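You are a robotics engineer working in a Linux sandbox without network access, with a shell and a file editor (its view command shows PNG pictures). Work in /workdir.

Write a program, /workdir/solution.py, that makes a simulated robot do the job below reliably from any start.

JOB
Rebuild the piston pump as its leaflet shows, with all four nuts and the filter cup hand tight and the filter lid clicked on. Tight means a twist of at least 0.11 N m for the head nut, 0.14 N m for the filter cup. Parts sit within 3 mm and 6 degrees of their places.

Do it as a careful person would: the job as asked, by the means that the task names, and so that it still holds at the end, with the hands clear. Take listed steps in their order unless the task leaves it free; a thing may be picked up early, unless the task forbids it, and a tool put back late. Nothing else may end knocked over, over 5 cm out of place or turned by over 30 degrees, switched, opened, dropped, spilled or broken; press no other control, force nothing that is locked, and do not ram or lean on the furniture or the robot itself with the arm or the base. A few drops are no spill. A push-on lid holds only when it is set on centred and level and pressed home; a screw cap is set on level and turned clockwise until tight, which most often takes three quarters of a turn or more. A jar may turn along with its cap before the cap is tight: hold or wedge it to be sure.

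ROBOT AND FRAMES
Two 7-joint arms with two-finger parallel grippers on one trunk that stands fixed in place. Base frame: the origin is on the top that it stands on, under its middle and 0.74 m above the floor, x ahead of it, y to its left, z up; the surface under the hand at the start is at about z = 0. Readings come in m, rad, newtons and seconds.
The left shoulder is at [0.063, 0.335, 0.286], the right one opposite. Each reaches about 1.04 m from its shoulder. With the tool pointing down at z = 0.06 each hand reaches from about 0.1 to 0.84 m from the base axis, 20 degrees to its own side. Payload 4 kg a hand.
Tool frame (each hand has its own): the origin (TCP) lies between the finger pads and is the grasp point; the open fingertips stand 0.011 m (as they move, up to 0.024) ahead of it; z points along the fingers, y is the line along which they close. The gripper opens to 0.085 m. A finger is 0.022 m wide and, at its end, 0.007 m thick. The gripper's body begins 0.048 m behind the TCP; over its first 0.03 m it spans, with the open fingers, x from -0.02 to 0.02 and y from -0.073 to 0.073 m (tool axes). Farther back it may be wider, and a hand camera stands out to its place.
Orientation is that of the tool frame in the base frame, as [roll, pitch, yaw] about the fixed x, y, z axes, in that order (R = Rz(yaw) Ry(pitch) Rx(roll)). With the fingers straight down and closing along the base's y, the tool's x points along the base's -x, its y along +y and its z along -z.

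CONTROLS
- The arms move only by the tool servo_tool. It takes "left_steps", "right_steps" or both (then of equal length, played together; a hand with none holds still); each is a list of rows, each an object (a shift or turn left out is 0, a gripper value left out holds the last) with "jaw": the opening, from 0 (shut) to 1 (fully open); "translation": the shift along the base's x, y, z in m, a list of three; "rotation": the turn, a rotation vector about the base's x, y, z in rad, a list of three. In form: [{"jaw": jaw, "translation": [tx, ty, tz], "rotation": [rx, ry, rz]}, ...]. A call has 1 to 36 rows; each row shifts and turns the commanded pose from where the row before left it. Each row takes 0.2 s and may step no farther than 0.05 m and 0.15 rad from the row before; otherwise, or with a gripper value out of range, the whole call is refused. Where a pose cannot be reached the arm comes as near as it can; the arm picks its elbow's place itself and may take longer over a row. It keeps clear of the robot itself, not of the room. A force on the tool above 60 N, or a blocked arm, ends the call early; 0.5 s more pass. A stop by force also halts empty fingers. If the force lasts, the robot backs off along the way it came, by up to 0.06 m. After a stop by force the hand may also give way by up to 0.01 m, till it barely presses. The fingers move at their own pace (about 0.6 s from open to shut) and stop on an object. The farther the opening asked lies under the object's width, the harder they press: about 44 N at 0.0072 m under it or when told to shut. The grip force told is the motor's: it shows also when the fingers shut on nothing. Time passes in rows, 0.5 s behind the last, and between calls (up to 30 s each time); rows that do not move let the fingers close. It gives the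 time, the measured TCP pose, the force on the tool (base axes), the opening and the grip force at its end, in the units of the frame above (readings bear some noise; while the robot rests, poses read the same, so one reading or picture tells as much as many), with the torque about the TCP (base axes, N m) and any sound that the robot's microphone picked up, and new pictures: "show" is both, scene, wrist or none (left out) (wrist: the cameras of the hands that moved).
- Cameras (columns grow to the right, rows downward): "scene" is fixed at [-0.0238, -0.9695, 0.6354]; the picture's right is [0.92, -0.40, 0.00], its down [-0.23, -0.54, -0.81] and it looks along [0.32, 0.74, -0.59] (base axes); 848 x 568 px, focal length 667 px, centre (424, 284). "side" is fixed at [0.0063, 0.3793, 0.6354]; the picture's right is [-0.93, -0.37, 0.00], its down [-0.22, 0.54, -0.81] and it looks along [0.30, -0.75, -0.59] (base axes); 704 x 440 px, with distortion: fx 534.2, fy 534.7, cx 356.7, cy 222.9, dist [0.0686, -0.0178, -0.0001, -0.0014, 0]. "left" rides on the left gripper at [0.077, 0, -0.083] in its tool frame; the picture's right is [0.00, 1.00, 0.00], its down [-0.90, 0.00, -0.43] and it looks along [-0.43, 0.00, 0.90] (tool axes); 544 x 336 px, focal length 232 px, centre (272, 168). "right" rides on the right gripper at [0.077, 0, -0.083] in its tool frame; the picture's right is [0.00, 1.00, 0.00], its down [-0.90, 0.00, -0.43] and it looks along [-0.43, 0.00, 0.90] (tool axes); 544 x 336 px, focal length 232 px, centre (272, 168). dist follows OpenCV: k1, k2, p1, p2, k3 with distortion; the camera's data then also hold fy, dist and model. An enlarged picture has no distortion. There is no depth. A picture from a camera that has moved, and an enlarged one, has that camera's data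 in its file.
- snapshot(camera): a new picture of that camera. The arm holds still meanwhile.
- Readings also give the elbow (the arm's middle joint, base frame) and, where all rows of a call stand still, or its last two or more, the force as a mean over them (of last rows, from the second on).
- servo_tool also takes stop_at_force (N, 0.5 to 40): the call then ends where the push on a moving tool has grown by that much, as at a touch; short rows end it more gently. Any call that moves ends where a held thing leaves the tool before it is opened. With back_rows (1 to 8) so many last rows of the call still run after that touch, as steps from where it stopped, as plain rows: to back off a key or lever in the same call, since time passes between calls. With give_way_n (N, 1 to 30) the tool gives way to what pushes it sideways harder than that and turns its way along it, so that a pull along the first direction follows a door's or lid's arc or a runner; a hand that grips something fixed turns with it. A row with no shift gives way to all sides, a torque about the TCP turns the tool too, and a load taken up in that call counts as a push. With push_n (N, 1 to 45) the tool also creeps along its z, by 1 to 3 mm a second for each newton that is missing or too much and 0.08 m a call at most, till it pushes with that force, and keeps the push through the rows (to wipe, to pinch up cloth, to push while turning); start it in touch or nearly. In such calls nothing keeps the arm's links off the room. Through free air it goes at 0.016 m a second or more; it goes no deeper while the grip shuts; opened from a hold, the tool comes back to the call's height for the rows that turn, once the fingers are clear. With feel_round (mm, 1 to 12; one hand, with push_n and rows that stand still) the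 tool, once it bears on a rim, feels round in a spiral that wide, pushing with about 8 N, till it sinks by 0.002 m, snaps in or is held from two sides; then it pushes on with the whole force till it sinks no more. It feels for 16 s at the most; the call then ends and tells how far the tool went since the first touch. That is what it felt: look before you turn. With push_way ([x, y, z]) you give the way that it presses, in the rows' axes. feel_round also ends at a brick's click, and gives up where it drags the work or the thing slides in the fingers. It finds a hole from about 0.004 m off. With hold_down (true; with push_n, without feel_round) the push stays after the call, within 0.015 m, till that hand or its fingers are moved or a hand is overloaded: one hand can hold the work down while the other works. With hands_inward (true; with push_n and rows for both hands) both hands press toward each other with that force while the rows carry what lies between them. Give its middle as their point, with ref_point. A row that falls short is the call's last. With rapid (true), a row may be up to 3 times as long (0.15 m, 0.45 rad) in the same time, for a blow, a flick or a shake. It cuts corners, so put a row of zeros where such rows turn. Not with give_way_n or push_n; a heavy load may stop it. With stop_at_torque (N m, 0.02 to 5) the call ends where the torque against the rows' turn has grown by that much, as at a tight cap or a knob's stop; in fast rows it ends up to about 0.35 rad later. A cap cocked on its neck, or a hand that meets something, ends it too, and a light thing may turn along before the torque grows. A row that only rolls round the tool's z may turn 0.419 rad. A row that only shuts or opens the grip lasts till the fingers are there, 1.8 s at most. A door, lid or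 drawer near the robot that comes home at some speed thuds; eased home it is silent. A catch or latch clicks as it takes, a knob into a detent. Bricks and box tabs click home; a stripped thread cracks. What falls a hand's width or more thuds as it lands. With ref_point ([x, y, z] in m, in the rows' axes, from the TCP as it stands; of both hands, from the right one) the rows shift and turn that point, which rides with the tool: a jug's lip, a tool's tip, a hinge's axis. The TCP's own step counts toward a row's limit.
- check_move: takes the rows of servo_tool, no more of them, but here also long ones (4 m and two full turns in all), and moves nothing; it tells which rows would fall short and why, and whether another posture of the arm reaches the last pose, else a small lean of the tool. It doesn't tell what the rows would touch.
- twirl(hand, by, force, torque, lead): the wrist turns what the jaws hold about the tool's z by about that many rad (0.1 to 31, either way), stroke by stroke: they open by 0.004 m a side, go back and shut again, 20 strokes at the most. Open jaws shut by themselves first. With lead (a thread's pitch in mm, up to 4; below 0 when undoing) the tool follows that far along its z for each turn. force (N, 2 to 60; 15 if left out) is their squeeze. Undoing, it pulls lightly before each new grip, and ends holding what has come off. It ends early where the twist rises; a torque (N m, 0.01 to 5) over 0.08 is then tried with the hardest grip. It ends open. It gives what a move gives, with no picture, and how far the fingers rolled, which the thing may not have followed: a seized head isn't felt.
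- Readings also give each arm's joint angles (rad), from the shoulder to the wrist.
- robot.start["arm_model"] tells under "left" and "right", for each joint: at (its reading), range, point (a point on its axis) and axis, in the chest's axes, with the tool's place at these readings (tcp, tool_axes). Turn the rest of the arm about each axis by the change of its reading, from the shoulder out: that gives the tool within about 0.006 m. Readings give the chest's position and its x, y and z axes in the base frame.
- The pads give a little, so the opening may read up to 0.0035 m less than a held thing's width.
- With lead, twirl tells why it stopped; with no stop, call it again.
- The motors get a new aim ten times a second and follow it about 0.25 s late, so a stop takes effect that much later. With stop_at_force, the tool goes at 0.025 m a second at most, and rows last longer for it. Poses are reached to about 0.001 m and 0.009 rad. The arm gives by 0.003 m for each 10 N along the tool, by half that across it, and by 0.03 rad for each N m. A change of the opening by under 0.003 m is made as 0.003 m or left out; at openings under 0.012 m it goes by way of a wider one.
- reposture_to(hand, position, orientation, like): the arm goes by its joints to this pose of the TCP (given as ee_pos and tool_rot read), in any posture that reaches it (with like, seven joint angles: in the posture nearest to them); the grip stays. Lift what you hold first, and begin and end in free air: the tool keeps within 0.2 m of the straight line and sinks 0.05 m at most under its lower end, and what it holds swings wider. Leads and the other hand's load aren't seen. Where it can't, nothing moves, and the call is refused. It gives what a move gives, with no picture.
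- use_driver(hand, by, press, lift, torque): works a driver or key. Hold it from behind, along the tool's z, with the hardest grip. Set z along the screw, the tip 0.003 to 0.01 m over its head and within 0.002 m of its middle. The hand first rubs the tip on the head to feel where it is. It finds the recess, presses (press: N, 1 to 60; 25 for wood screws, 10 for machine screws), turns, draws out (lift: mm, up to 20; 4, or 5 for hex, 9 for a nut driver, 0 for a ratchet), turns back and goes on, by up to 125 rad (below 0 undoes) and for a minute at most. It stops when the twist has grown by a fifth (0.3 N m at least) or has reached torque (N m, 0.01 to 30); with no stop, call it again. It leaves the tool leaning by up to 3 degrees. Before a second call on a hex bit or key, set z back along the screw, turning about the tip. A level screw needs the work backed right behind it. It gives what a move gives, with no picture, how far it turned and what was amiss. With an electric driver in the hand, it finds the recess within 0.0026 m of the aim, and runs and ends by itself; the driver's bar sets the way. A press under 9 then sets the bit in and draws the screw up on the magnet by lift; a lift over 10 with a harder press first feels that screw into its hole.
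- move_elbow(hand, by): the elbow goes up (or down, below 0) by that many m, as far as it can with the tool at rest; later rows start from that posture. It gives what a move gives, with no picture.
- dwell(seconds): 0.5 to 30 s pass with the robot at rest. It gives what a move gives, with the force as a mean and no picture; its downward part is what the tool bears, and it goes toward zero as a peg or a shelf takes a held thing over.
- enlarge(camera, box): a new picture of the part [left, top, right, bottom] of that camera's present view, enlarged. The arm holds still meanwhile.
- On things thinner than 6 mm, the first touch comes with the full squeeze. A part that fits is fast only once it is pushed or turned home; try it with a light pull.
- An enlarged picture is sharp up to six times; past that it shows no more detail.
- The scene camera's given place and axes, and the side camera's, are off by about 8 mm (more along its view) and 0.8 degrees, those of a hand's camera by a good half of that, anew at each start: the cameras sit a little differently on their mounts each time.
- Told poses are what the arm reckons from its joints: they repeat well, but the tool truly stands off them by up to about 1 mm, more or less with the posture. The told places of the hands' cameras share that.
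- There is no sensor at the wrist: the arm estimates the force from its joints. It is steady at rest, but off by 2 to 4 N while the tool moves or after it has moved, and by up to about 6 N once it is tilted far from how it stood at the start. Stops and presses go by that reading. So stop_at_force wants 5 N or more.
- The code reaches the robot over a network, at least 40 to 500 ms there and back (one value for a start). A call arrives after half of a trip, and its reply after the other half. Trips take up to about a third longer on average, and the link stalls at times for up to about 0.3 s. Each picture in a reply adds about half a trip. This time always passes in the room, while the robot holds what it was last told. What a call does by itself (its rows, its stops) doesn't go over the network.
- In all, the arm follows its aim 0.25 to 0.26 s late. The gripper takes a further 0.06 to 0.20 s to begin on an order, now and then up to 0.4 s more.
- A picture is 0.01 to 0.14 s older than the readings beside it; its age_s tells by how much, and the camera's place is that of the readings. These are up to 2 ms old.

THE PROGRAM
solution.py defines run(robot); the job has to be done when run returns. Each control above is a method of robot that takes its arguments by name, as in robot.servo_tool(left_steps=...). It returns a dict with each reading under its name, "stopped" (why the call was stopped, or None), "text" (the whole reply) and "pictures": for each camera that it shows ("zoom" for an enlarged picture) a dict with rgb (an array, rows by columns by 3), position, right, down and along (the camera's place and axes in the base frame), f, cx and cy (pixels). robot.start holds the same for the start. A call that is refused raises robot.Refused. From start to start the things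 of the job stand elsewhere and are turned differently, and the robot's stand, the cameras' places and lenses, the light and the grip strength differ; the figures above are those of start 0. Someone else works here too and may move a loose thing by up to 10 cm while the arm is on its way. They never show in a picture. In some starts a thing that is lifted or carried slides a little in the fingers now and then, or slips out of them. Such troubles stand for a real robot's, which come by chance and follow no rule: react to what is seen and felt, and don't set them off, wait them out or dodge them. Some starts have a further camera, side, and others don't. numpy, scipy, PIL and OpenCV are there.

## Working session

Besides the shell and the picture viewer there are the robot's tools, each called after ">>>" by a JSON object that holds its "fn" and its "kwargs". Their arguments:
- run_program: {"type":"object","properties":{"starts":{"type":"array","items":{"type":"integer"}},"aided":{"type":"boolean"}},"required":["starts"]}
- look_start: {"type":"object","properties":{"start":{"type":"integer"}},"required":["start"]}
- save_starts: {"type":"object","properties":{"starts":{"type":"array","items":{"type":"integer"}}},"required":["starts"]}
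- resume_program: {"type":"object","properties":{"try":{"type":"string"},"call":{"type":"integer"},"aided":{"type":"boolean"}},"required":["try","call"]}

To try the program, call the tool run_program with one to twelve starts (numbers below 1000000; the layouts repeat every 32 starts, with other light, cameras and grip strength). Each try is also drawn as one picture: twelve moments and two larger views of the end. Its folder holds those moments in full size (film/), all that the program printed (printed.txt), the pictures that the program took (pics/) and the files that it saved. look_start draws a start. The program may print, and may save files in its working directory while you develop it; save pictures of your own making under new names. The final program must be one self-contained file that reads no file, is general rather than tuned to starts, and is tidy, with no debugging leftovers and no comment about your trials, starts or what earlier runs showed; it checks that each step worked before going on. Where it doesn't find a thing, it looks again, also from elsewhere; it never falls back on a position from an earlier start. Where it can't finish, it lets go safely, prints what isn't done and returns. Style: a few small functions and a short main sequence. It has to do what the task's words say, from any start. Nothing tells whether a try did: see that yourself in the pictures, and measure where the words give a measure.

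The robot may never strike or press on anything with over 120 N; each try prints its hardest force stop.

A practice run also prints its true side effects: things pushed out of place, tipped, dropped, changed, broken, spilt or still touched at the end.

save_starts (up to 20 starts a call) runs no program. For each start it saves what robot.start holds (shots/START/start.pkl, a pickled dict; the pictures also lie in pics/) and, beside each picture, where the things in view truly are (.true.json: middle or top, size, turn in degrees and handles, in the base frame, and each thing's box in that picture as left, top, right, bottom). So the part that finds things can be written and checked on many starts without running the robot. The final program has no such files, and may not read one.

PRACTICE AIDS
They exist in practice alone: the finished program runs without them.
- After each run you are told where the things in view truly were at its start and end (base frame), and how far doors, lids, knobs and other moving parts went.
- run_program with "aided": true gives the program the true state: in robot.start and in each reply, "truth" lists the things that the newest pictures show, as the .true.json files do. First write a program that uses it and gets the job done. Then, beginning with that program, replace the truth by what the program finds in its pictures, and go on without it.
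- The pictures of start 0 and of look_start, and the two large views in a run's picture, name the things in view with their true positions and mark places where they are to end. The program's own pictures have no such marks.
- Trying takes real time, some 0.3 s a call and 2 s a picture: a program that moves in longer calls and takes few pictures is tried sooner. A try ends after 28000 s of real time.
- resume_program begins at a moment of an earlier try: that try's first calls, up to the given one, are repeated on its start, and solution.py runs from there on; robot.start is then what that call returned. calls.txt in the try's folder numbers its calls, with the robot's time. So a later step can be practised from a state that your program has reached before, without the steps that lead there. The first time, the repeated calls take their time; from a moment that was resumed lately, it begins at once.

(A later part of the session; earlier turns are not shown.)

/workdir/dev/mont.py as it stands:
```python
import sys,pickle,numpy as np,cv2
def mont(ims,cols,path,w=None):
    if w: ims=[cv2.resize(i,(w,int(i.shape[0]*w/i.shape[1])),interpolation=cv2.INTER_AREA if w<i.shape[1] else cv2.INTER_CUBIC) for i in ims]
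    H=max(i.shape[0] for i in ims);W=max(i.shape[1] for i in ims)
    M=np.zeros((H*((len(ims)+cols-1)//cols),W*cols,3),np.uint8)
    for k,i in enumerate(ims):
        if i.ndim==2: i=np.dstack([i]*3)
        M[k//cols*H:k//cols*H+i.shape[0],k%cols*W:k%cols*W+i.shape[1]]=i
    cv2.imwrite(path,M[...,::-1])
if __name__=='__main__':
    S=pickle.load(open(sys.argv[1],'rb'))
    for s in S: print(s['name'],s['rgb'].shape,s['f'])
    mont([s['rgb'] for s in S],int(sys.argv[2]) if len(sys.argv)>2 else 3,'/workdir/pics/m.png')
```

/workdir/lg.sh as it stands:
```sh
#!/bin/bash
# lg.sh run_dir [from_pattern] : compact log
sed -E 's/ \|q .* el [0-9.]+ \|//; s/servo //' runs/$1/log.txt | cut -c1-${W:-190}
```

```bash
cd /workdir && cat src/a_geom.py src/b_parts.py
```

```text
"""Rebuilds the piston pump with the right arm and its hand camera.

Lengths are in mm, angles in rad and poses are 4 x 4 matrices in the base frame.
"""
import contextlib
import functools
import itertools
from dataclasses import dataclass, replace

import cv2
import numpy as np
from scipy import ndimage
from scipy.spatial.transform import Rotation

# ---------------------------------------------------------------- geometry

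UP = np.array([0.0, 0.0, 1.0])
inv, norm = np.linalg.inv, np.linalg.norm


def pose(at=(0, 0, 0), turn=(0, 0, 0)):
    matrix = np.eye(4)
    matrix[:3, :3], matrix[:3, 3] = cv2.Rodrigues(np.array(turn, float))[0], at
    return matrix


def apply(matrix, points):
    return np.asarray(points) @ matrix[:3, :3].T + matrix[:3, 3]


def moved(matrix, shift=(0, 0, 0), turn=(0, 0, 0)):
    """The pose turned about its own origin and shifted, both in base axes."""
    return pose(matrix[:3, 3] + shift, turn) @ pose(-matrix[:3, 3]) @ matrix


def turn_between(a, b):
    return Rotation.from_matrix(b[:3, :3] @ a[:3, :3].T).as_rotvec()


def wrap(angle):
    return (angle + np.pi) % (2 * np.pi) - np.pi


def heading(angle):
    return np.array([np.cos(angle), np.sin(angle), 0.0])


def bearing(vector):
    return np.arctan2(vector[1], vector[0])


def disc(width, x=0, y=0, sides=32):
    angles = np.arange(sides) * 2 * np.pi / sides
    return np.c_[x + width / 2 * np.cos(angles), y + width / 2 * np.sin(angles)]


def slab(length, width, cut=0, x=0, y=0):
    """A rectangle with its corners cut."""
    a, b = length / 2, width / 2
    half = [(a, b - cut), (a - cut, b), (cut - a, b), (-a, b - cut)] if cut else [(a, b), (-a, b)]
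    return np.r_[half, -np.array(half)] + (x, y)


class Shape:
    """Convex upright prisms (outline, bottom, top), and outlines (outline, height, facing) on their faces."""

    def __init__(self, solids, marks=()):
        self.solids, self.marks = list(solids), list(marks)
        self.corners = [np.array([(*p, z) for p in outline for z in ends]) for outline, *ends in solids]
        self.top = max(top for _, _, top in solids)
        bulks = [np.ptp(corners, axis=0).prod() for corners in self.corners]
        self.middle = np.average([corners.mean(0) for corners in self.corners], 0, bulks)
        self.radius = norm(np.vstack(self.corners) - self.middle, axis=1).max()
        self.planes, rows = [], []

        def edge(a, b, face, other, limb=False):
            count = max(1, round(norm(b - a) / (0.35 + self.radius / 22)))
            for t in (np.arange(count) + 0.5) / count:
                rows.append(np.r_[a + t * (b - a), (b - a) / norm(b - a), face, other, limb])

        for outline, bottom, top in solids:
            flat = np.c_[outline, np.zeros(len(outline))]
            ahead = np.roll(flat, -1, 0)
            sides = np.cross(ahead - flat, UP) / norm(ahead - flat, axis=1)[:, None]
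            self.planes.append((np.r_[sides, [UP, -UP]], np.r_[(sides * flat).sum(1), top, -bottom]))
            for a, b, side, before in zip(flat, ahead, sides, np.roll(sides, 1, 0)):
                edge(a + top * UP, b + top * UP, UP, side)
                edge(a + bottom * UP, b + bottom * UP, -UP, side)
                edge(a + bottom * UP, a + top * UP, side, before, len(outline) > 8)
        for outline, height, facing in marks:
            flat = np.c_[outline, np.full(len(outline), height)]
            for a, b in zip(flat, np.roll(flat, -1, 0)):
                edge(a, b, facing * UP, facing * UP)
        self.edges = np.array(rows)

    def hides(self, points, eye):
        """Which points lie behind the shape, seen from the eye (all in the shape's frame)."""
        hidden = np.zeros(len(points), bool)
        for normals, offsets in self.planes:
            start, rate = points @ normals.T - offsets + 0.1, (eye - points) @ normals.T + 1e-9
            enter = np.where(rate < 0, -start / rate, 0).max(1)
            hidden |= np.maximum(enter, 0) < np.where(rate > 0, -start / rate, 1).min(1)
        return hidden

    def distance(self, points):
        """About how far the nearest of the points is from the shape (below 0 inside it)."""
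        return min((points @ normals.T - offsets).max(1).min() for normals, offsets in self.planes)

    def visible_edges(self, eye):
        """Points on the edges that the eye sees, and the edges' directions there."""
        points, along, face, other, limb = np.split(self.edges, [3, 6, 9, 12], axis=1)
        front, other_front = ((eye - points) * face).sum(1) > 0, ((eye - points) * other).sum(1) > 0
        seen = np.where(limb[:, 0] > 0, front != other_front, front | other_front)
        seen[seen] = ~self.hides(points[seen], eye)
        return points[seen], along[seen]


# ---------------------------------------------------------------- the things on the bench

# Sets of weights on a pixel's log colour, taken relative to the bench's. Each gives about 1 for that paint.
GREY, RED, BRASS = [(-2.6, 0, 2.6)], [(1, -2, 1)], [(-3, 6, -3)]
COPPER, BROWN = [(3.5, -2.3, -1.2), (1.5, 4.5, -6)], [(10, -20, 10), (20, -20, 0)]
UPRIGHT, LYING, UPSIDE_DOWN = ANY_SIDE = 0, np.pi / 2, np.pi


@dataclass(eq=False)
class Kind:
    name: str
    shape: Shape
    paint: list
    period: float = 0     # the turn about its axis after which it looks the same; 0 for round ones
    tips: float = 0       # how high on it the fingertips end
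    tilts: tuple = (UPRIGHT,)

    def resting(self, at, yaw, tilt=UPRIGHT):
        """The pose in which it lies with its middle over this point of a level surface."""
        turned = pose(turn=yaw * UP) @ pose(turn=(tilt, 0, 0))
        offset = np.r_[apply(turned, self.shape.middle)[:2], apply(turned, np.vstack(self.shape.corners))[:, 2].min()]
        return pose(at - offset) @ turned


@dataclass(eq=False)
class Thing:
    kind: Kind
    where: np.ndarray
    score: float = 1.0

    @property
    def middle(self):
        return apply(self.where, self.kind.shape.middle)

    @property
    def corners(self):
        return apply(self.where, np.vstack(self.kind.shape.corners))

    @property
    def yaw(self):
        return bearing(self.where[:, 0])

    @property
    def foot(self):
        return self.corners[:, 2].min()

    @property
    def tilt(self):
        return round(np.arccos(np.clip(self.where[2, 2], -1, 1)) / LYING) * LYING

    def width(self, tool):
        """How wide its main body is between the fingers of a hand in this pose."""
        return np.ptp(apply(self.where, self.kind.shape.corners[0]) @ tool[:3, 1])

    def distance(self, points):
        return self.kind.shape.distance(apply(inv(self.where), points))

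    def covers(self, other):
        """Whether the two stand in one place."""
        return self.distance([(*other.middle[:2], z) for z in (5, 15, other.middle[2])]) < 3

    def add(self, part):
        """Takes a part that now sits on this thing into its shape."""
        on = inv(self.where) @ part.where
        own, new = self.kind.shape, part.kind.shape
        solids = [(outline @ on[:2, :2].T + on[:2, 3], low + on[2, 3], top + on[2, 3]) for outline, low, top in new.solids]
        marks = [(outline @ on[:2, :2].T + on[:2, 3], height + on[2, 3], facing) for outline, height, facing in new.marks]
        self.kind = replace(self.kind, shape=Shape(own.solids + solids, own.marks + marks))


STUDS = [(30, 19), (-30, -19), (30, -19), (-30, 19)]
POCKETS = [(11.5, 0), (-11.5, 0)]
DECK = slab(78, 56, 4)


def stud_holes(*heights):
    return [(disc(7.1, *stud, 16), z, 1 if z else -1) for stud in STUDS for z in heights]


CRANKCASE = Kind("crankcase", Shape(
    [(slab(132, 108, 8), 0, 12), (slab(96, 76, 10), 12, 50)] + [(disc(5.7, *stud, 10), 50, 133.3) for stud in STUDS],
    [(disc(30), 50, 1)]), RED, np.pi)
CYLINDER = Kind("finned cylinder", Shape(
    [(DECK, 0, 44)], stud_holes(0, 44) + [(disc(39), 44, 1), (disc(39), 0, -1)]), GREY, np.pi, 24)
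PISTON = Kind("piston", Shape(
    [(disc(37.7), 40.2, 61.6), (disc(36.5), 61.3, 65.9), (disc(37.8), 56.4, 57.6), (disc(37.8), 60.4, 61.6),
     (disc(8.7, sides=12), 0, 38), (disc(12, sides=12), 2.8, 9)], [(disc(35.8), 38, -1)]), GREY, 0, 50, (UPRIGHT, LYING))
CROWN = Shape([(disc(36.9), 65.6, 65.8)])       # all that shows of the piston in its bore
PLATE = Kind("valve plate", Shape(
    [(DECK, 0, 8)], stud_holes(0, 8) + [(disc(16.2, *at, 20), 8, 1) for at in POCKETS]), BRASS, np.pi, 1.5)
VALVE = Kind("disc valve", Shape(
    [(disc(15), 0.9, 14.2), (disc(12.6), 0, 0.9), (disc(6.1, sides=12), 15, 16.6)], [(disc(13.2), 15, 1)]),
    COPPER, 0, 6, ANY_SIDE)
HEAD = Kind("cylinder head", Shape(
    [(DECK, 0, 20), (disc(20, sides=16), 20, 26), (disc(11.5, sides=12), 26, 34.5)],
    stud_holes(0, 20)), GREY, np.pi, 4)
NUT = Kind("head nut", Shape(
    [(disc(14.8, sides=6), 1.7, 16), (disc(15, sides=18), 0.2, 1.7)],
    [(disc(6.6, sides=16), 16, 1), (disc(6.6, sides=16), 0.2, -1)]), GREY, np.pi / 3, 6, ANY_SIDE)
CUP = Kind("filter cup", Shape(
    [(disc(50), 0, 30)], [(disc(44), 30, 1), (disc(12, sides=16), 0, -1)]), GREY, 0, 12, ANY_SIDE)
FILTER = Kind("pleated filter", Shape(
    [(disc(42), 23.9, 25.7), (disc(42), 0.3, 2.1), (disc(40.2), 2.1, 23.9)],
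    [(disc(22.9), 25.7, 1), (disc(22.9), 0.3, -1)]), COPPER, 0, 17, (UPRIGHT, LYING))
LID = Kind("filter lid", Shape(
    [(disc(57), 0, 14.5)], [(disc(22), 18, 1), (disc(51), 0, -1)]), GREY, 0, 3)
PARTS = [CYLINDER, PISTON, PLATE, VALVE, VALVE, HEAD, NUT, NUT, NUT, NUT, CUP, FILTER, LID]

NUT_BLOCK = Kind("nut block", Shape([(slab(150, 104), 0, 11)]), BROWN, np.pi)
PISTON_BLOCK = Kind("piston block", Shape([(slab(60, 60), 0, 31)], [(disc(14, sides=16), 31, 1)]), BROWN, np.pi / 2)
LEAFLET = Kind("leaflet", Shape(
    [(slab(24, 420, x=12), 0, 16)] + [(slab(193 - x, 420, x=(193 + x) / 2), 0, 1.37 * (x + 12)) for x in range(12, 190, 24)]),
    GREY, 2 * np.pi)
PULLEY = Kind("pulley", Shape([(slab(56, 14, y=y), 3, 59) for y in (63, -63)]), GREY)      # on either side
POLE = Thing(Kind("camera pole", Shape(
    [(disc(104), 0, 95), (slab(150, 64), 60, 115), (slab(100, 56, x=-30), 115, 280)]), GREY), np.eye(4))
```

```bash
cd /workdir && cat src/c_fit.py src/d_find.py dev/wrap.py; cat build.py; cat dev/lib.py dev/sub.py
```

```text
# ---------------------------------------------------------------- pictures and model fitting

def sample(image, pixels):
    pixels = np.atleast_3d(pixels.astype(np.float32)).reshape(len(pixels), -1, 2)
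    return cv2.remap(image, pixels, None, cv2.INTER_LINEAR, borderMode=cv2.BORDER_REPLICATE)


def contrast(change, level):
    """Relative change of colour. Hue counts most, since grain and shadows hardly alter it."""
    change = change / (level + 20)
    bright = change.mean(-1, keepdims=True)
    return np.sqrt(bright[..., 0] ** 2 + 4 * ((change - bright) ** 2).sum(-1))


class View:
    """A picture of the hand camera, with the camera's pose and the things that may hide others in it."""

    def __init__(self, picture, mount):
        self.rgb = picture["rgb"].astype(np.float32)
        self.focal, self.centre = picture["f"], np.array([picture["cx"], picture["cy"]]) - 0.5
        self.told = pose(np.array(picture["position"]) * 1000)
        self.told[:3, :3] = Rotation.from_matrix(np.c_[picture["right"], picture["down"], picture["along"]]).as_matrix()
        self.camera, self.screens, self.ridge_maps = self.told @ mount, [], {}

    def project(self, points):
        local = apply(inv(self.camera), points)
        return self.focal * local[..., :2] / np.maximum(local[..., 2:], 1) + self.centre

    def lift(self, pixel, height):
        """The point at this height that the pixel shows."""
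        ray = self.camera[:3, :3] @ np.r_[(np.array(pixel) - self.centre) / self.focal, 1]
        return self.camera[:3, 3] + ray * (height - self.camera[2, 3]) / ray[2]

    def scale(self, point):
        """Pixels per mm at a point."""
        return self.focal / max(apply(inv(self.camera), point)[2], 1)

    def shows(self, points, margin=3):
        pixels = self.project(points)
        inside = ((pixels > margin) & (pixels < np.array(self.rgb.shape[1::-1]) - margin)).all(-1)
        for screen in self.screens:
            own = inv(screen.where)
            inside[inside] = ~screen.kind.shape.hides(apply(own, points[inside]), apply(own, self.camera[:3, 3]))
        return inside

    def edges(self, shape, where):
        """The shape's visible edge points, their pixels and the edges' normals in the picture."""
        points, along = shape.visible_edges(apply(inv(where), self.camera[:3, 3]))
        points, along = apply(where, points), along @ where[:3, :3].T
        pixels = self.project(points)
        step = self.project(points + along) - pixels
        length = norm(step, axis=1)
        keep = self.shows(points) & (length > 0.25 * self.scale(where[:3, 3]))
        return points[keep], pixels[keep], step[keep, ::-1] * (1, -1) / length[keep, None]

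    def ridges(self, blur):
        """Edge strength (0 to 1) across each of eight directions."""
        if blur not in self.ridge_maps:
            soft = cv2.GaussianBlur(self.rgb, None, blur)
            dy, dx = np.gradient(soft * 2.5 * blur, axis=(0, 1))
            strong = np.array([contrast(dx * c + dy * s, soft) for c, s, _ in
                               (heading(k * np.pi / 8).astype(np.float32) for k in range(8))])
            strong = np.maximum(strong - 0.7 * np.roll(strong, 4, 0), 0)
            self.ridge_maps[blur] = strong / (strong + 0.2)
        return self.ridge_maps[blur]

    def match(self, pixels, normals, reach):
        """How far along each normal the picture's edge lies, and how clear it is (0 to 1)."""
        steps = np.arange(-int(reach) - 3, int(reach) + 4)
        line = pixels[:, None] + steps[:, None] * normals[:, None]
        aside = normals[:, None, ::-1] * (1, -1)
        colours = sum(sample(self.rgb, line + k * aside) for k in (-1, 0, 1)) / 3
        colours = ndimage.gaussian_filter1d(colours, 0.8, axis=1)
        strength = contrast(1.5 * (colours[:, 2:] - colours[:, :-2]), colours.mean(1, keepdims=True))
        left, mid, right = strength[:, :-2], strength[:, 1:-1], strength[:, 2:]
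        shift = steps[2:-2] + 0.5 * (right - left) / np.maximum(2 * mid - left - right, 1e-6)
        clear = np.where((mid >= left) & (mid > right), mid ** 2 / (mid ** 2 + 0.15 ** 2), 0)
        best = np.arange(len(pixels)), (clear / (1 + (shift / reach) ** 2)).argmax(1)
        return np.clip(shift[best], -reach - 2, reach + 2), clear[best]


def search(view, shape, guesses, reach):
    """Slides each guessed pose level by up to reach; gives the one whose edges lie best on the picture's."""
    best = 0, guesses[0]
    for where in guesses:
        middle = apply(where, shape.middle)
        span = reach * view.scale(middle)
        stride = 1 if span < 14 else 2 if span < 50 else 3
        _, pixels, normals = view.edges(shape, where)
        if len(pixels) < 12:
            continue
        thin = slice(None, None, 1 + len(pixels) // 160)
        ways = np.round(np.arctan2(normals[thin, 1], normals[thin, 0]) * 8 / np.pi).astype(int) % 8
        steps = np.arange(-int(span / stride) - 1, int(span / stride) + 2) * stride
        maps = view.ridges(0.3 + 0.7 * stride)
        columns, rows = (np.clip(np.round(pixels[thin, k]).astype(int)[:, None] + steps, 0, maps.shape[2 - k] - 1)
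                         for k in (0, 1))
        scores = maps[ways[:, None, None], rows[:, :, None], columns[:, None, :]].mean(0)
        row, column = np.unravel_index(scores.argmax(), scores.shape)
        if scores.max() > best[0]:
            pixel = view.project(middle) + (steps[column], steps[row])
            best = scores.max(), moved(where, view.lift(pixel, middle[2]) - middle)
    return best[1]


def edge_equations(view, shape, where, reach):
    """Weighted rows that tie a small shift and turn of the shape to the edges found, and how well these agree."""
    points, pixels, normals = view.edges(shape, where)
    if len(points) < 12:
        return np.zeros((0, 3)), np.zeros((0, 3)), np.zeros(0), 0.0
    shift, clear = view.match(pixels, normals, reach)
    local = apply(inv(view.camera), points)
    slope = np.c_[normals, -(normals * local[:, :2]).sum(1) / local[:, 2]] * view.focal / local[:, 2:]
    weight = np.sqrt(clear / (1 + (shift / (0.4 * reach)) ** 2))
    agreement = np.mean(clear * np.exp(-(shift / max(1.2, 0.25 * view.scale(where[:3, 3]))) ** 2))
    return points, slope @ view.camera[:3, :3].T * weight[:, None], shift * weight, agreement


FLAT, LEVEL, FREE = (1, 1, 0, 0, 0, 1), (1, 1, 1, 0, 0, 1), (1, 1, 1, 1, 1, 1)


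def refine(views, shape, where, freedom=LEVEL, reaches=(6, 4, 3, 2, 2), held=None):
    """Fits the pose (its free shifts and turns, in base axes) to the edges. Gives it and their agreement.

    A held thing is tied to the pose in which it was gripped: firmly sideways, and loosely where it can slide or turn.
    """
    for reach in reaches:
        middle, stiffness, off = apply(where, shape.middle), np.full(6, 0.5), np.zeros(6)
        if held is not None:
            off = np.r_[middle - apply(held, shape.middle), turn_between(held, where) * shape.radius]
            stiffness = 200 / (1 + (off * (0, 0, 1, 1, 1, 1) / 1.5) ** 2)
        points, slopes, shifts, agreements = zip(*(edge_equations(view, shape, where, reach) for view in views))
        points, slopes, shifts = np.vstack(points), np.vstack(slopes), np.concatenate(shifts)
        rows = np.c_[slopes, np.cross(points - middle, slopes) / shape.radius] * freedom
        step = np.linalg.solve(rows.T @ rows + np.diag(stiffness), rows.T @ shifts - stiffness * off)
        where = pose(middle + step[:3], step[3:] / shape.radius) @ pose(-middle) @ where
    return where, np.mean(agreements)


def fit_mount(views, shape, where):
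    """Fits how the camera sits on the hand together with the pose of a shape that stands on the bench."""
    mount, stiffness = np.eye(4), np.repeat([0.5, 0.5, 0.5, 8], 3)
    for slide, reach in zip((25, 20, 12, 6, 0, 0, 0, 0, 0, 0), (5, 5, 5, 4, 5, 4, 3, 2, 2, 2)):
        rows, shifts = [], []
        for view in views:
            view.camera = view.told @ mount
            near = search(view, shape, [where], slide) if slide else where
            points, slopes, shift, _ = edge_equations(view, shape, near, reach)
            seen, seen_slopes = apply(inv(view.camera), points), slopes @ view.camera[:3, :3]
            rows.append(np.c_[np.c_[slopes, np.cross(points - where[:3, 3], slopes) / 100] * FLAT,
                              -seen_slopes, -np.cross(seen, seen_slopes) / 100])
            shifts.append(shift + slopes @ (near - where)[:3, 3])
        rows, shifts = np.vstack(rows), np.concatenate(shifts)
        off = np.r_[np.zeros(6), mount[:3, 3], 100 * turn_between(np.eye(4), mount)]
        step = np.linalg.solve(rows.T @ rows + np.diag(stiffness), rows.T @ shifts - stiffness * off)
        where, mount = moved(where, step[:3], step[3:6] / 100), mount @ pose(step[6:9], step[9:] / 100)
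    return mount, where


# ---------------------------------------------------------------- finding things

CELL, CORNER, CELLS = 2, np.array([-120, -860]), (420, 620)
LEVELS = (0, 11.5)      # a part stands on the bench or on one of the blocks


def paint_map(views, paint, height):
    """A plan of the bench that tells how much of this paint the views show at this height."""
    bench = np.median(np.log([view.rgb[::8, ::8] + 10 for view in views]), (0, 1, 2))
    plane = np.array([[CELL, 0, CORNER[0]], [0, CELL, CORNER[1]], [0, 0, height], [0, 0, 1]])
    total = 0
    for view in views:
        tint = np.log(cv2.GaussianBlur(view.rgb, None, 0.7) + 10) - bench
        likeness = np.clip((tint @ np.transpose(paint)).min(2), 0, 1)
        clear = np.ones(likeness.shape, np.float32)
        for corners in (apply(screen.where, solid) for screen in view.screens for solid in screen.kind.shape.corners):
            if apply(inv(view.camera), corners)[:, 2].min() > 5:
                cv2.fillConvexPoly(clear, cv2.convexHull(view.project(corners).astype(np.int32)), 0)
        lens = np.c_[view.focal * np.eye(3, 2), np.r_[view.centre, 1]]
        total += cv2.warpPerspective(np.dstack([likeness * clear, clear]).astype(np.float32),
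                                     lens @ inv(view.camera)[:3] @ plane, CELLS,
                                     flags=cv2.INTER_LINEAR | cv2.WARP_INVERSE_MAP)
    return total[..., 0] / np.maximum(total[..., 1], 1)


def spots(views, kind, count, yaws, tilt=UPRIGHT):
    """The places (x, y, yaw, strength) where a patch of the kind's paint has the outline of its main body."""
    outline, _, top = kind.shape.solids[0]
    half = int(norm(outline, axis=1).max() / CELL) + 8
    plan = paint_map(views, kind.paint, 0.7 * np.ptp(outline[:, 1]) if tilt == LYING else top)
    responses = []
    for yaw in yaws:
        corners = apply(pose(turn=yaw * UP), kind.shape.corners[0])[::2, :2] / CELL + half
        inside = cv2.fillConvexPoly(np.zeros((2 * half + 1,) * 2), (corners * 16).astype(np.int32), 1, shift=4)
        gap = ndimage.distance_transform_edt(1 - inside)
        ring = (gap > 1.5) & (gap < 6)
        responses.append(cv2.filter2D(plan, -1, inside / inside.sum() - ring / ring.sum(), borderType=0))
    best, turn = np.max(responses, 0), np.argmax(responses, 0)
    rows, columns = np.nonzero((best == ndimage.maximum_filter(best, half)) & (best > 0.12))
    found = np.c_[np.c_[columns, rows] * CELL + CORNER, yaws[turn[rows, columns]], best[rows, columns]]
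    return found[np.argsort(-found[:, 3])[:count]]


def identify(views, kind, at, yaw, reach, tilts):
    """The thing of this kind near the place that agrees best with the views, on whichever level and side it lies."""
    found = [Thing(kind, kind.resting(np.r_[at[:2], 0], yaw, tilts[0]), 0.0)]
    shares = np.array([view.shows(found[0].corners).mean() for view in views])
    views = [view for view, share in zip(views, shares) if share >= max(0.9 * shares.max(), 0.4)]
    for level, tilt in itertools.product(LEVELS if kind in PARTS else [0], tilts if views else []):
        nearest = max(views, key=lambda view: view.scale(found[0].middle))
        where, fine = kind.resting(np.r_[at[:2], level], yaw, tilt), np.arange(-4, 5) * 1.5 / kind.shape.radius
        for turns in (np.arange(30) * np.pi / 15, fine) if tilt == LYING else [fine if kind.period else [0]]:
            middle = apply(where, kind.shape.middle)
            where = search(nearest, kind.shape, [pose(middle, turn * UP) @ pose(-middle) @ where for turn in turns], reach)
        where, score = refine(views, kind.shape, where, FLAT)
        found.append(Thing(kind, where, score * (0.96 if tilt else 1)))
    return max(found, key=lambda thing: thing.score)


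def find(views, kinds):
    """The things of these kinds that the views may show, the likeliest first. Those listed rule out others in their places."""
    found, kept, sure = [], [], []
    for kind, tilt in [(kind, tilt) for kind in dict.fromkeys(kinds) for tilt in kind.tilts[:2]]:
        yaws = np.arange(0, kind.period, 0.1) if kind.period > 1.1 else np.zeros(1)
        for x, y, yaw, strength in spots(views, kind, 10 + 3 * kinds.count(kind), yaws, tilt):
            found.append(identify(views, kind, (x, y), yaw, 12, [tilt]))
            found[-1].score *= min(1, 0.5 + strength) * (0.87 if tilt else 1)
    for thing in sorted(found, key=lambda thing: -thing.score):
        alike = [other for other in kept if other.kind is thing.kind]
        if thing.score > 0.25 and not any(other.covers(thing) for other in sure + alike):
            kept.append(thing)
            sure += [thing] if len(alike) < kinds.count(thing.kind) else []
    return kept


def find_leaflet(views, pump):
    """The leaflet stands on a wedge behind the pump and faces the robot; it is found by its lower edge."""
    found = spots(views, LEAFLET, 9, np.arange(-0.3, 0.31, 0.03))
    found = sorted(found[(found[:, 3] > 0.2) & (found[:, 0] > pump[0, 3])], key=lambda spot: norm(spot[:2] - pump[:2, 3]))
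    return [Thing(LEAFLET, pose((x, y, 0), yaw * UP)) for x, y, yaw, _ in found[:1]]




# ================= development wrapper
import pickle, time, traceback, os
np.set_printoptions(suppress=True, precision=2, linewidth=220)
LOGF = open('log.txt', 'w'); SHOTS = []; NV = [0]; SPY = [None]
def log(*a): LOGF.write(' '.join(str(x) for x in a) + '\n'); LOGF.flush()
def print(*a): log('PRINT', *a)
class Spy:
    def __init__(s, r): s.r = r; s.start = r.start; s.Refused = r.Refused; s.n = 0; s.truth = []
    def __getattr__(s, n):
        def f(**k):
            s.n += 1
            if time.time() - T0 > LIMIT: raise TimeoutError('real time limit')
            try: r = getattr(s.r, n)(**k)
            except s.Refused as e: log('REFUSED', n, e); raise
            if n == 'enlarge':
                s.truth = r.get('truth', []); SHOTS.append(dict(r['pictures']['zoom'], truth=s.truth))
            elif n == 'check_move':
                if 'fall short' in r['text']: log('  #%d' % s.n, 'check', r['text'][:300].replace('\n', ' | '))
            elif 'clock' in r:
                o = {a: b for a, b in k.items() if 'steps' not in a}
                extra = [l for l in r['text'].split('\n') if not l.startswith(('left', 'right_', 'chest', 'clock', 'right joints', 'truth'))]
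                log('  #%d' % s.n, r['clock'], n[:5], len(k.get('right_steps', [])), o or '', np.array(r['right_ee_pos']) * 1e3, 'F', r['right_wrist_force'], 'Mz', r['right_moment'][2], 'w', '%.1f' % (r['right_gripper_width'] * 1e3), r['right_grasp_force'], '|q', np.array(r['right_joint angles']), 'el', r['right_elbow'][2], '|', *extra)
            return r
        return f
def show(v, shape, where, name):
    im = v.rgb.astype(np.uint8).copy()
    for p in v.edges(shape, where)[1]: cv2.circle(im, tuple((p * 16).round().astype(int).tolist()), 10, (0, 255, 0), -1, cv2.LINE_AA, 4)
    NV[0] += 1; cv2.putText(im, '%d %s' % (NV[0], name), (4, 14), 0, 0.5, (255, 255, 0)); cv2.imwrite('v%03d.jpg' % NV[0], im[..., ::-1]); return NV[0]
def desc(w): return '%s yaw %.1f tilt %s' % (w[:3, 3], np.degrees(bearing(w[:, 0])), np.degrees(w[:2, 2]))
_refine = refine; LASTS = [0]
def refine(views, shape, where, freedom=LEVEL, reaches=(6, 4, 3, 2, 2), held=None):
    w, s = _refine(views, shape, where, freedom, reaches, held)
    caller = __import__('sys')._getframe(1); who = caller.f_code.co_name
    if who in ('seen_on_pump', 'measure_pump', 'measure_load', 'recognise'):
        n = show(views[0], shape, w, who + ' %.2f' % s)
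        log(' fit', n, who, desc(w), 'score %.2f' % s, '' if held is None else 'off %s' % (apply(w, shape.middle) - apply(held, shape.middle)))
    return w, s
_identify = identify
def identify(views, kind, at, yaw, reach, tilts):
    t = _identify(views, kind, at, yaw, reach, tilts)
    if __import__('sys')._getframe(1).f_code.co_name != 'find':
        log(' fit', 'hover', kind.name, desc(t.where), 'moved', t.middle - at, 'score %.2f' % t.score, 'SIDE %d' % (t.tilt / LYING), ['%.2f' % _identify(views, kind, at, yaw, reach, [k]).score for k in tilts if len(tilts) > 1])
    return t
_survey = Bench.survey
def survey(self):
    a = len(SHOTS); log('SURVEY'); _survey(self)
    pickle.dump(dict(shots=SHOTS[a:], mount=self.arm.mount), open('survey%d.pkl' % self.surveys, 'wb'))
    log(' mount', self.arm.mount[:3, 3], turn_between(np.eye(4), self.arm.mount) * 1e3, 'pump', desc(self.pump.where))
    for k in [*dict.fromkeys(self.wanted), NUT_BLOCK, PISTON_BLOCK, LEAFLET]:
        log(' found', k.name, *['%.2f@%.0f,%.0f,%.0f%s' % (t.score, *t.middle, ['', '(L)', '(D)'][round(t.tilt / LYING)]) for t in self.things if t.kind is k and (t.score > 0.4 or k is LEAFLET)])
Bench.survey = survey
KK = {k.name: k for k in PARTS + [NUT_BLOCK, PISTON_BLOCK, LEAFLET]}
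_persevere = persevere
def persevere(bench, step):
    i = [s is step for s in STEPS].index(True); sh = bench.pump.kind.shape
    log('STEP', i, step.kind.name, 'call', SPY[0].n, 'real %.0f' % (time.time() - T0)); del SHOTS[:]
    pickle.dump(dict(step=i, mount=bench.arm.mount, shoulder=bench.arm.shoulder, lens=bench.arm.lens, pump=(sh.solids, sh.marks, bench.pump.where), things=[(t.kind.name, t.where, t.score) for t in bench.things], surveys=bench.surveys), open('state%d.pkl' % i, 'wb'))
    try: return _persevere(bench, step)
    finally:
        if KEEP: pickle.dump(SHOTS, open('shots%d.pkl' % i, 'wb'))
if NOSCREW:
    for _s in [s for s in STEPS if s.kind is NUT][NOSCREW - 1:]: _s.fasten, _s.seat = None, (*_s.seat[:2], 128)
_run = run; T0 = time.time()
def run(robot):
    SPY[0] = robot = Spy(robot)
    try:
        if not RESUME: return _run(robot)
        S = pickle.loads(RESUME); arm = Arm.__new__(Arm); arm.heard = ''; arm.robot, arm.side, arm.mount, arm.shoulder, arm.lens = robot, 'right', S['mount'], S['shoulder'], S['lens']
        arm.call('dwell', seconds=0.5); bench = Bench(arm); bench.calibrated, bench.surveys, bench.wanted = True, S['surveys'], PARTS[S['step']:]
        bench.pump = Thing(replace(CRANKCASE, shape=Shape(*S['pump'][:2])), S['pump'][2]); bench.things = [Thing(KK[n], w, s) for n, w, s in S['things'] if n in KK]
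        if 'experiment' in globals(): return experiment(bench, S['step'])
        for step in STEPS[S['step']:LAST]: persevere(bench, step)
    except Exception: log('CRASH', traceback.format_exc())
    finally: log('END real %.0f' % (time.time() - T0))
"""build.py [final] [last=N] [resume=path] [extra=file] [keep=1]"""
import sys,glob
o=dict(a.split('=') if '=' in a else (a,1) for a in sys.argv[1:])
s=''.join(open(f).read() for f in sorted(glob.glob('/workdir/src/[a-z]_*.py')))
if 'final' not in o:
    s+='\nRESUME=%r\nLAST=%s\nKEEP=%s\nNOSCREW=%s\nLIMIT=%s\n'%(open(o['resume'],'rb').read() if 'resume' in o else None,o.get('last'),o.get('keep',0),o.get('noscrew',0),o.get('limit',3000))
    if 'last' in o and 'resume' not in o: s+='del STEPS[LAST:]\n'
    s+=open('/workdir/dev/wrap.py').read()
    if 'extra' in o: s+=open(o['extra']).read()
compile(s,'solution.py','exec'); open('/workdir/solution.py','w').write(s); print(len(s.split('\n')),'lines')
import sys,glob,pickle,time
sys.path.insert(0,'/workdir/dev')
from mont import mont
for f in sorted(glob.glob('/workdir/src/[a-z]_*.py')): exec(compile(open(f).read(),f,'exec'))
np.set_printoptions(suppress=True,precision=2,linewidth=200)
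RUNS=sorted(glob.glob('/workdir/runs/022_*/shots.pkl'))+sorted(glob.glob('/workdir/runs/*/survey.pkl'))
def load(f,calibrate=True):
    D=pickle.load(open(f,'rb')); S=D['shots']; T={}
    for s in S:
        for t in s.get('truth',[]):
            if 'centre' in t: T[(t['name'],round(t['centre'][0],2),round(t['centre'][1],2))]=t
    T=list(T.values()); V=[View(s,np.eye(4)) for s in S]
    t=[t for t in T if t['name']=='pump crankcase'][0]
    pump=pose((t['centre'][0]*1e3-8,t['centre'][1]*1e3,0),(0,0,-np.pi/2))
    if not calibrate: return V,T,pump
    mount,p,sc=fit_mount([v for v in V if v.shows(pump[None,:3,3])[0]],CRANKCASE.shape,pump)
    for v in V: v.camera=v.told@mount
    return V,T,p,mount,sc,pump
def true_pose(t): return pose(np.r_[t['centre'][:2],t['foot_top_z'][0]]*1e3,(0,0,np.radians(t['yaw'])))
KINDS={k.name:k for k in PARTS}
import json,os
def pics(run):
    out=[]
    for f in sorted(glob.glob('/workdir/runs/%s/pics/*_zoom.png'%run)):
        j=json.load(open(f[:-3]+'json')); j['rgb']=cv2.imread(f)[...,::-1].copy(); j['name']=f; out.append(j)
    return out
import re
def fits(run,stepname,whos):
    """(view, pose) of the first fit after each move"""
    P=pics(run); E=[int(l.split()[0]) for l in open('/workdir/runs/%s/calls.txt'%run) if 'enlarge' in l]; assert len(E)==len(P),(len(E),len(P))
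    out=[];step='';n=0;w=85;k=0;lastwho=None
    for l in open('/workdir/runs/%s/log.txt'%run):
        if l.startswith('STEP'): step=' '.join(l.split()[2:-4])
        if l.startswith(' mount'):
            a=[float(x) for x in re.findall(r'-?\d+\.?\d*',l)[:6]]; mount=pose(a[:3],np.array(a[3:])*1e-3)
        m=re.match(r'  #(\d+) .* w ([\d.]+) ',l)
        if m: n=int(m[1]); w=float(m[2]); k=-1; lastwho=None
        m=re.match(r' fit \d+ (\w+) \[(.*?)\] yaw (\S+) tilt \[(.*?)\] score ([\d.]+)',l)
        if not m: continue
        new=m[1]!=lastwho; k+= new and m[1]!='seen_on_pump'; lastwho=m[1]
        if new and step==stepname and m[1] in whos:
            v=View(P[[i for i,e in enumerate(E) if e>n][k]],mount); v.tool=v.told@inv(CAMERA); v.screens.append(Thing(Kind('f',fingers(w),GREY),v.tool))
            t=np.radians([float(x) for x in m[4].split()])
            if norm(t)<0.3: out.append((v,pose([float(x) for x in m[2].split()],(-t[1],t[0],0))@pose(turn=np.radians(float(m[3]))*UP),float(m[5]),m[1]))
    return out
def sub(f,*pairs):
    f='/workdir/'+f; s=open(f).read()
    for a,b in zip(pairs[::2],pairs[1::2]):
        assert a in s,(f,a); s=s.replace(a,b)
    open(f,'w').write(s)
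def cut(f,a,b,new):
    f='/workdir/'+f; s=open(f).read(); i=s.index(a); j=s.index(b,i+1) if b else len(s); open(f,'w').write(s[:i]+new+s[j:])
```

```bash
cd /workdir && ls runs | tail -15; ./tr.sh 033 | cut -c1-220; cat st.sh tr.sh vv.py
```

```text
032_start97
032_start98
032_start99
033_start100
033_start101
033_start102
033_start103
033_start104
033_start105
033_start107
033_start78
033_start85
033_start91
033_start97
033_start99
== 033_start100: [6] the head nut could not be gripped for turning. 2 [7] the head nut could not be gripped for turning. 2 [8] the head nut could not be gripped for turning. 2 [9] the head nut could not be gripped for tu
== 033_start101: [1] the piston is not where it was seen. 6 [1] the hand finds no way to the place. [1] Stopped: the piston could not be fitted. Not done: piston, valve plate, disc valve, di END real 667 
== 033_start102: [1] the piston is not where it was seen. 2 [2] the valve plate was not recognised in the fingers. [4] the disc valve does not go into its place. [6] the head nut could not be gripped for turning. 2 [7] t
== 033_start103: [0] the finned cylinder left the fingers. [5] the cylinder head is not where it was seen. 2 [6] the head nut could not be gripped for turning. 2 [7] the head nut could not be gripped for turning. 2 [8] t
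== 033_start104: [6] the head nut could not be gripped for turning. [7] the head nut could not be gripped for turning. [8] the head nut could not be gripped for turning. [9] the head nut could not be gripped for turning.
== 033_start105: [6] the head nut could not be gripped for turning. 2 [7] the head nut could not be gripped for turning. 2 [8] the head nut could not be gripped for turning. [9] the head nut could not be gripped for turn
== 033_start107: [6] the head nut could not be gripped for turning. 2 [7] the head nut could not be gripped for turning. [8] the head nut could not be gripped for turning. [9] the head nut could not be gripped for turnin
== 033_start78: [2] the valve plate left the fingers. 6 [2] no valve plate was found. [2] Stopped: the valve plate could not be fitted. Not done: valve plate, disc valve, disc  END real 724 
== 033_start85: 2 [1] the piston is not where it was seen. [6] the hand finds no way to the place. [6] the head nut could not be gripped for turning. [7] the head nut could not be gripped for turning. [8] the head nut co
== 033_start91: [6] the hand finds no way to the place. 2 [6] the head nut could not be gripped for turning. 3 [7] the head nut could not be gripped for turning. 3 [8] the head nut could not be gripped for turning. 5 [9]
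== 033_start97: [6] CRASH Traceback (most recent call last): [6]     if time.time() - T0 > LIMIT: raise TimeoutError('real time limit') [6] TimeoutError: real time limit END real 3600 
== 033_start99: 2 [6] the head nut could not be gripped for turning. 2 [7] the head nut could not be gripped for turning. 2 [8] the head nut could not be gripped for turning. 2 [9] the head nut could not be gripped for t
#!/bin/bash
# st.sh run step [lines]: log of one step without survey moves
./lg.sh $1 | awk -v s="STEP $2 " -v e="STEP $(($2+1)) " 'index($0,e)==1{exit} index($0,s)==1{p=1} /^SURVEY/{q=1;if(p)print} /^ mount/{q=0} p&&!q' | grep -v "^ found" | sed -E "s/stopped in row ([0-9]+) \(right hand\): the (force|torque).*/STOP\1 \2/; s/\{'stop_at_force': ([0-9]+)\}/sf\1/; s/\{'stop_at_torque': ([0-9.]+)\}/st\1/; s/  +/ /g" | head -${3:-70}
#!/bin/bash
for d in runs/$1_*; do echo "== ${d#runs/}: $(grep -E "^STEP|PRINT|CRASH|Error|REFUSED|END" $d/log.txt | awk '/^STEP/{s=$2;next} /^END/{print;next} {print "["s"]",$0}' | sed 's/PRINT //; s/Trouble: //' | cut -c1-90 | uniq -c | sed -E 's/^ +1 //; s/^ +//' | tr '\n' ' ')"; done
"""vv.py run:n,n,... run:n ... [cols]"""
import sys,cv2,glob
sys.path.insert(0,'/workdir/dev')
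from mont import mont
ims=[];cols=3;w=None
for a in sys.argv[1:]:
    if ':' not in a:
        if int(a)<20: cols=int(a)
        else: w=int(a)
        continue
    r,ns=a.split(':'); d=glob.glob('/workdir/runs/'+r.replace('_','_start'))[0]
    for n in ns.split(','):
        for k in (range(int(n.split('-')[0]),int(n.split('-')[1])+1) if '-' in n else [int(n)]):
            i=cv2.imread(d+'/v%03d.jpg'%k)
            if i is not None: ims.append(i[...,::-1])
mont(ims,cols,'/tmp/m.jpg',w)
```

```bash
cd /workdir && grep -n "STEP\|PRINT\|found head nut\|check" runs/033_start91/log.txt | cut -c1-260 | tail -50
```

```text
26: found head nut 0.77@26,-188,8 0.73@243,-389,8 0.72@182,-8,8 0.71@390,8,8 0.56@680,202,19 0.51@248,304,19 0.46@80,-277,8 0.44@248,348,19(L) 0.43@581,157,19(L) 0.42@554,-864,7(L)
33:STEP 0 finned cylinder call 32 real 193
59:STEP 1 piston call 57 real 235
87:STEP 2 valve plate call 81 real 268
123:STEP 3 disc valve call 111 real 307
145:STEP 4 disc valve call 133 real 343
169:STEP 5 cylinder head call 157 real 380
199:STEP 6 head nut call 186 real 414
200:PRINT Trouble: the hand finds no way to the place.
217: found head nut 0.78@390,8,8 0.77@243,-389,8 0.70@182,-7,8 0.65@323,-36,7(L) 0.63@25,-189,8 0.51@579,196,8 0.49@249,349,19 0.49@249,305,19 0.48@675,-762,7(L)
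273:PRINT Trouble: the head nut could not be gripped for turning.
289:PRINT Trouble: the head nut could not be gripped for turning.
301:STEP 7 head nut call 284 real 760
351:PRINT Trouble: the head nut could not be gripped for turning.
367:PRINT Trouble: the head nut could not be gripped for turning.
380:PRINT Trouble: the head nut could not be gripped for turning.
392:STEP 8 head nut call 369 real 1039
442:PRINT Trouble: the head nut could not be gripped for turning.
454:PRINT Trouble: the head nut could not be gripped for turning.
466:PRINT Trouble: the head nut could not be gripped for turning.
478:STEP 9 head nut call 448 real 1336
479:PRINT Trouble: the hand finds no way to the place.
496: found head nut 0.73@26,-188,8 0.51@249,349,19 0.51@344,-55,7(L) 0.49@678,144,8 0.48@248,305,19 0.45@587,-865,7(L) 0.43@342,-67,19
503:PRINT Trouble: the hand finds no way to the place.
520: found head nut 0.79@26,-188,8 0.57@680,202,19 0.50@248,308,8 0.47@80,-273,8 0.45@248,348,19(L) 0.43@616,157,8
527:PRINT Trouble: the hand finds no way to the place.
544: found head nut 0.72@26,-189,8 0.52@579,196,8 0.50@248,349,19 0.50@586,188,7(L) 0.50@324,-43,7(L) 0.47@682,-762,7(L) 0.47@248,305,19
551:PRINT Trouble: the hand finds no way to the place.
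568: found head nut 0.74@26,-189,8 0.50@248,349,19 0.49@344,-54,7(L) 0.48@248,305,19 0.46@80,-277,8 0.45@586,-841,19(L) 0.45@677,143,19(L) 0.40@51,-266,19(L)
575:PRINT Trouble: the hand finds no way to the place.
592: found head nut 0.77@25,-189,8 0.54@680,202,19 0.51@247,305,19 0.48@616,156,8 0.45@80,-277,8 0.43@248,348,19(L)
602:PRINT Trouble: the hand's way was blocked.
619: found head nut 0.69@25,-188,8 0.63@323,-36,7(L) 0.53@586,187,7(L) 0.50@249,348,19 0.48@668,-761,8 0.46@248,304,19
626:PRINT Trouble: the hand finds no way to the place.
627:PRINT Stopped: the head nut could not be fitted. Not done: head nut, filter cup, pleated filter, filter lid.
```

```bash
cd /workdir && sed -n '478,484p;497,503p;593,604p' runs/033_start91/log.txt | cut -c1-330; ls runs/033_start91 | head -30 | tr '\n' ' '; ls runs/033_start91/film
```

```text
STEP 9 head nut call 448 real 1336
PRINT Trouble: the hand finds no way to the place.
SURVEY
  #449 889.2 servo 4  [297.3 -25.6 384.9] F [0.2, -0.9, 0.2] Mz -0.15 w 24.8 0.0 |q [ 1.75  0.26  1.13  1.45 -0.23  1.58 -2.36] el 0.691 |
  #450 890.7 servo 2  [296.8 -25.5 384.7] F [1.0, -0.7, 0.5] Mz -0.17 w 85.3 0.0 |q [ 1.75  0.26  1.13  1.45 -0.23  1.59 -2.36] el 0.691 |
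  #451 894.4 repos 0 {'hand': 'right', 'position': [0.2968, -0.0255, 0.3847], 'orientation': [3.138, 0.0, -1.724], 'like': [np.float64(0.9078734281252202), 0.1, 0, 1.5, 0, 1.6, np.float64(-2.63187342812522)]} [296.7 -24.9 384.9] F [0.9, -1.6, -0.6] Mz -0.11 w 85.3 0.0 |q [ 0.92  0.17  0.02  1.42 -0.01  1.56 -2.62] el 0.7 |
  #452 900.0 servo 25  [ 19.9 -63.4 384.4] F [1.5, -1.6, -0.9] Mz -0.1 w 85.3 0.1 |q [ 1.2  -0.1  -0.45  1.7  -0.04  1.54  0.08] el 0.7039 |
 found filter cup 0.68@400,-184,15 0.45@667,164,36(L) 0.42@323,-39,25(L)
 found pleated filter 0.73@405,-321,13
 found filter lid 0.80@480,-365,7
 found nut block 0.49@90,-183,6
 found piston block 0.65@345,207,16
 found leaflet 1.00@606,-78,71
PRINT Trouble: the hand finds no way to the place.
 found filter cup 0.68@400,-184,15 0.40@713,-525,25(L)
 found pleated filter 0.76@405,-320,13
 found filter lid 0.77@480,-365,7
 found nut block 0.43@90,-183,6
 found piston block 0.54@345,207,16
 found leaflet 1.00@606,-78,71
  #575 1185.6 servo 36  [ 120.6 -119.6  204.8] F [0.8, -1.2, -0.5] Mz -0.14 w 24.8 0.1 |q [ 2.7  -0.53  1.55  2.27  0.1   0.99  1.76] el 0.6531 |
  #576 1187.2 servo 7  [  56.3 -151.9  182.2] F [1.1, -1.4, 1.1] Mz -0.11 w 24.8 0.0 |q [ 3.06 -0.63  1.61  2.33  0.2   1.02  1.88] el 0.6298 | right hand out of reach, approached as far as the arm can: row 5 (row 5: joint 1 at its end (1 is at the shoulder); short by 0.013 m and 0.105 rad)
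  #577 1188.1 servo 4 {'stop_at_force': 14} [  55.5 -152.5  181.5] F [0.2, -0.8, 2.3] Mz -0.15 w 24.8 0.0 |q [ 3.06 -0.62  1.62  2.33  0.2   1.02  1.9 ] el 0.6309 | right hand out of reach, approached as far as the arm can: row 1 (row 1: joint 1 at its end (1 is at the shoulder); short by 0.025 m and 0.087 rad)
PRINT Trouble: the hand's way was blocked.
SURVEY
  #578 1189.7 servo 5  [  57.  -155.5  370.2] F [1.3, -1.9, 0.1] Mz -0.63 w 24.8 0.1 |q [ 2.69 -0.52  1.06  1.9  -0.04  1.64  1.8 ] el 0.653 |
calls.txt film film.png log.txt pics printed.txt solution.py state0.pkl state1.pkl state2.pkl state3.pkl state4.pkl state5.pkl state6.pkl state7.pkl state8.pkl state9.pkl survey1.pkl survey2.pkl survey3.pkl survey4.pkl survey5.pkl survey6.pkl survey7.pkl survey8.pkl v001.jpg v002.jpg v003.jpg v004.jpg v005.jpg 00_0s.png
01_48s.png
02_114s.png
03_150s.png
04_208s.png
05_292s.png
06_422s.png
07_587s.png
08_817s.png
09_957s.png
10_1122s.png
11_1252s.png
```

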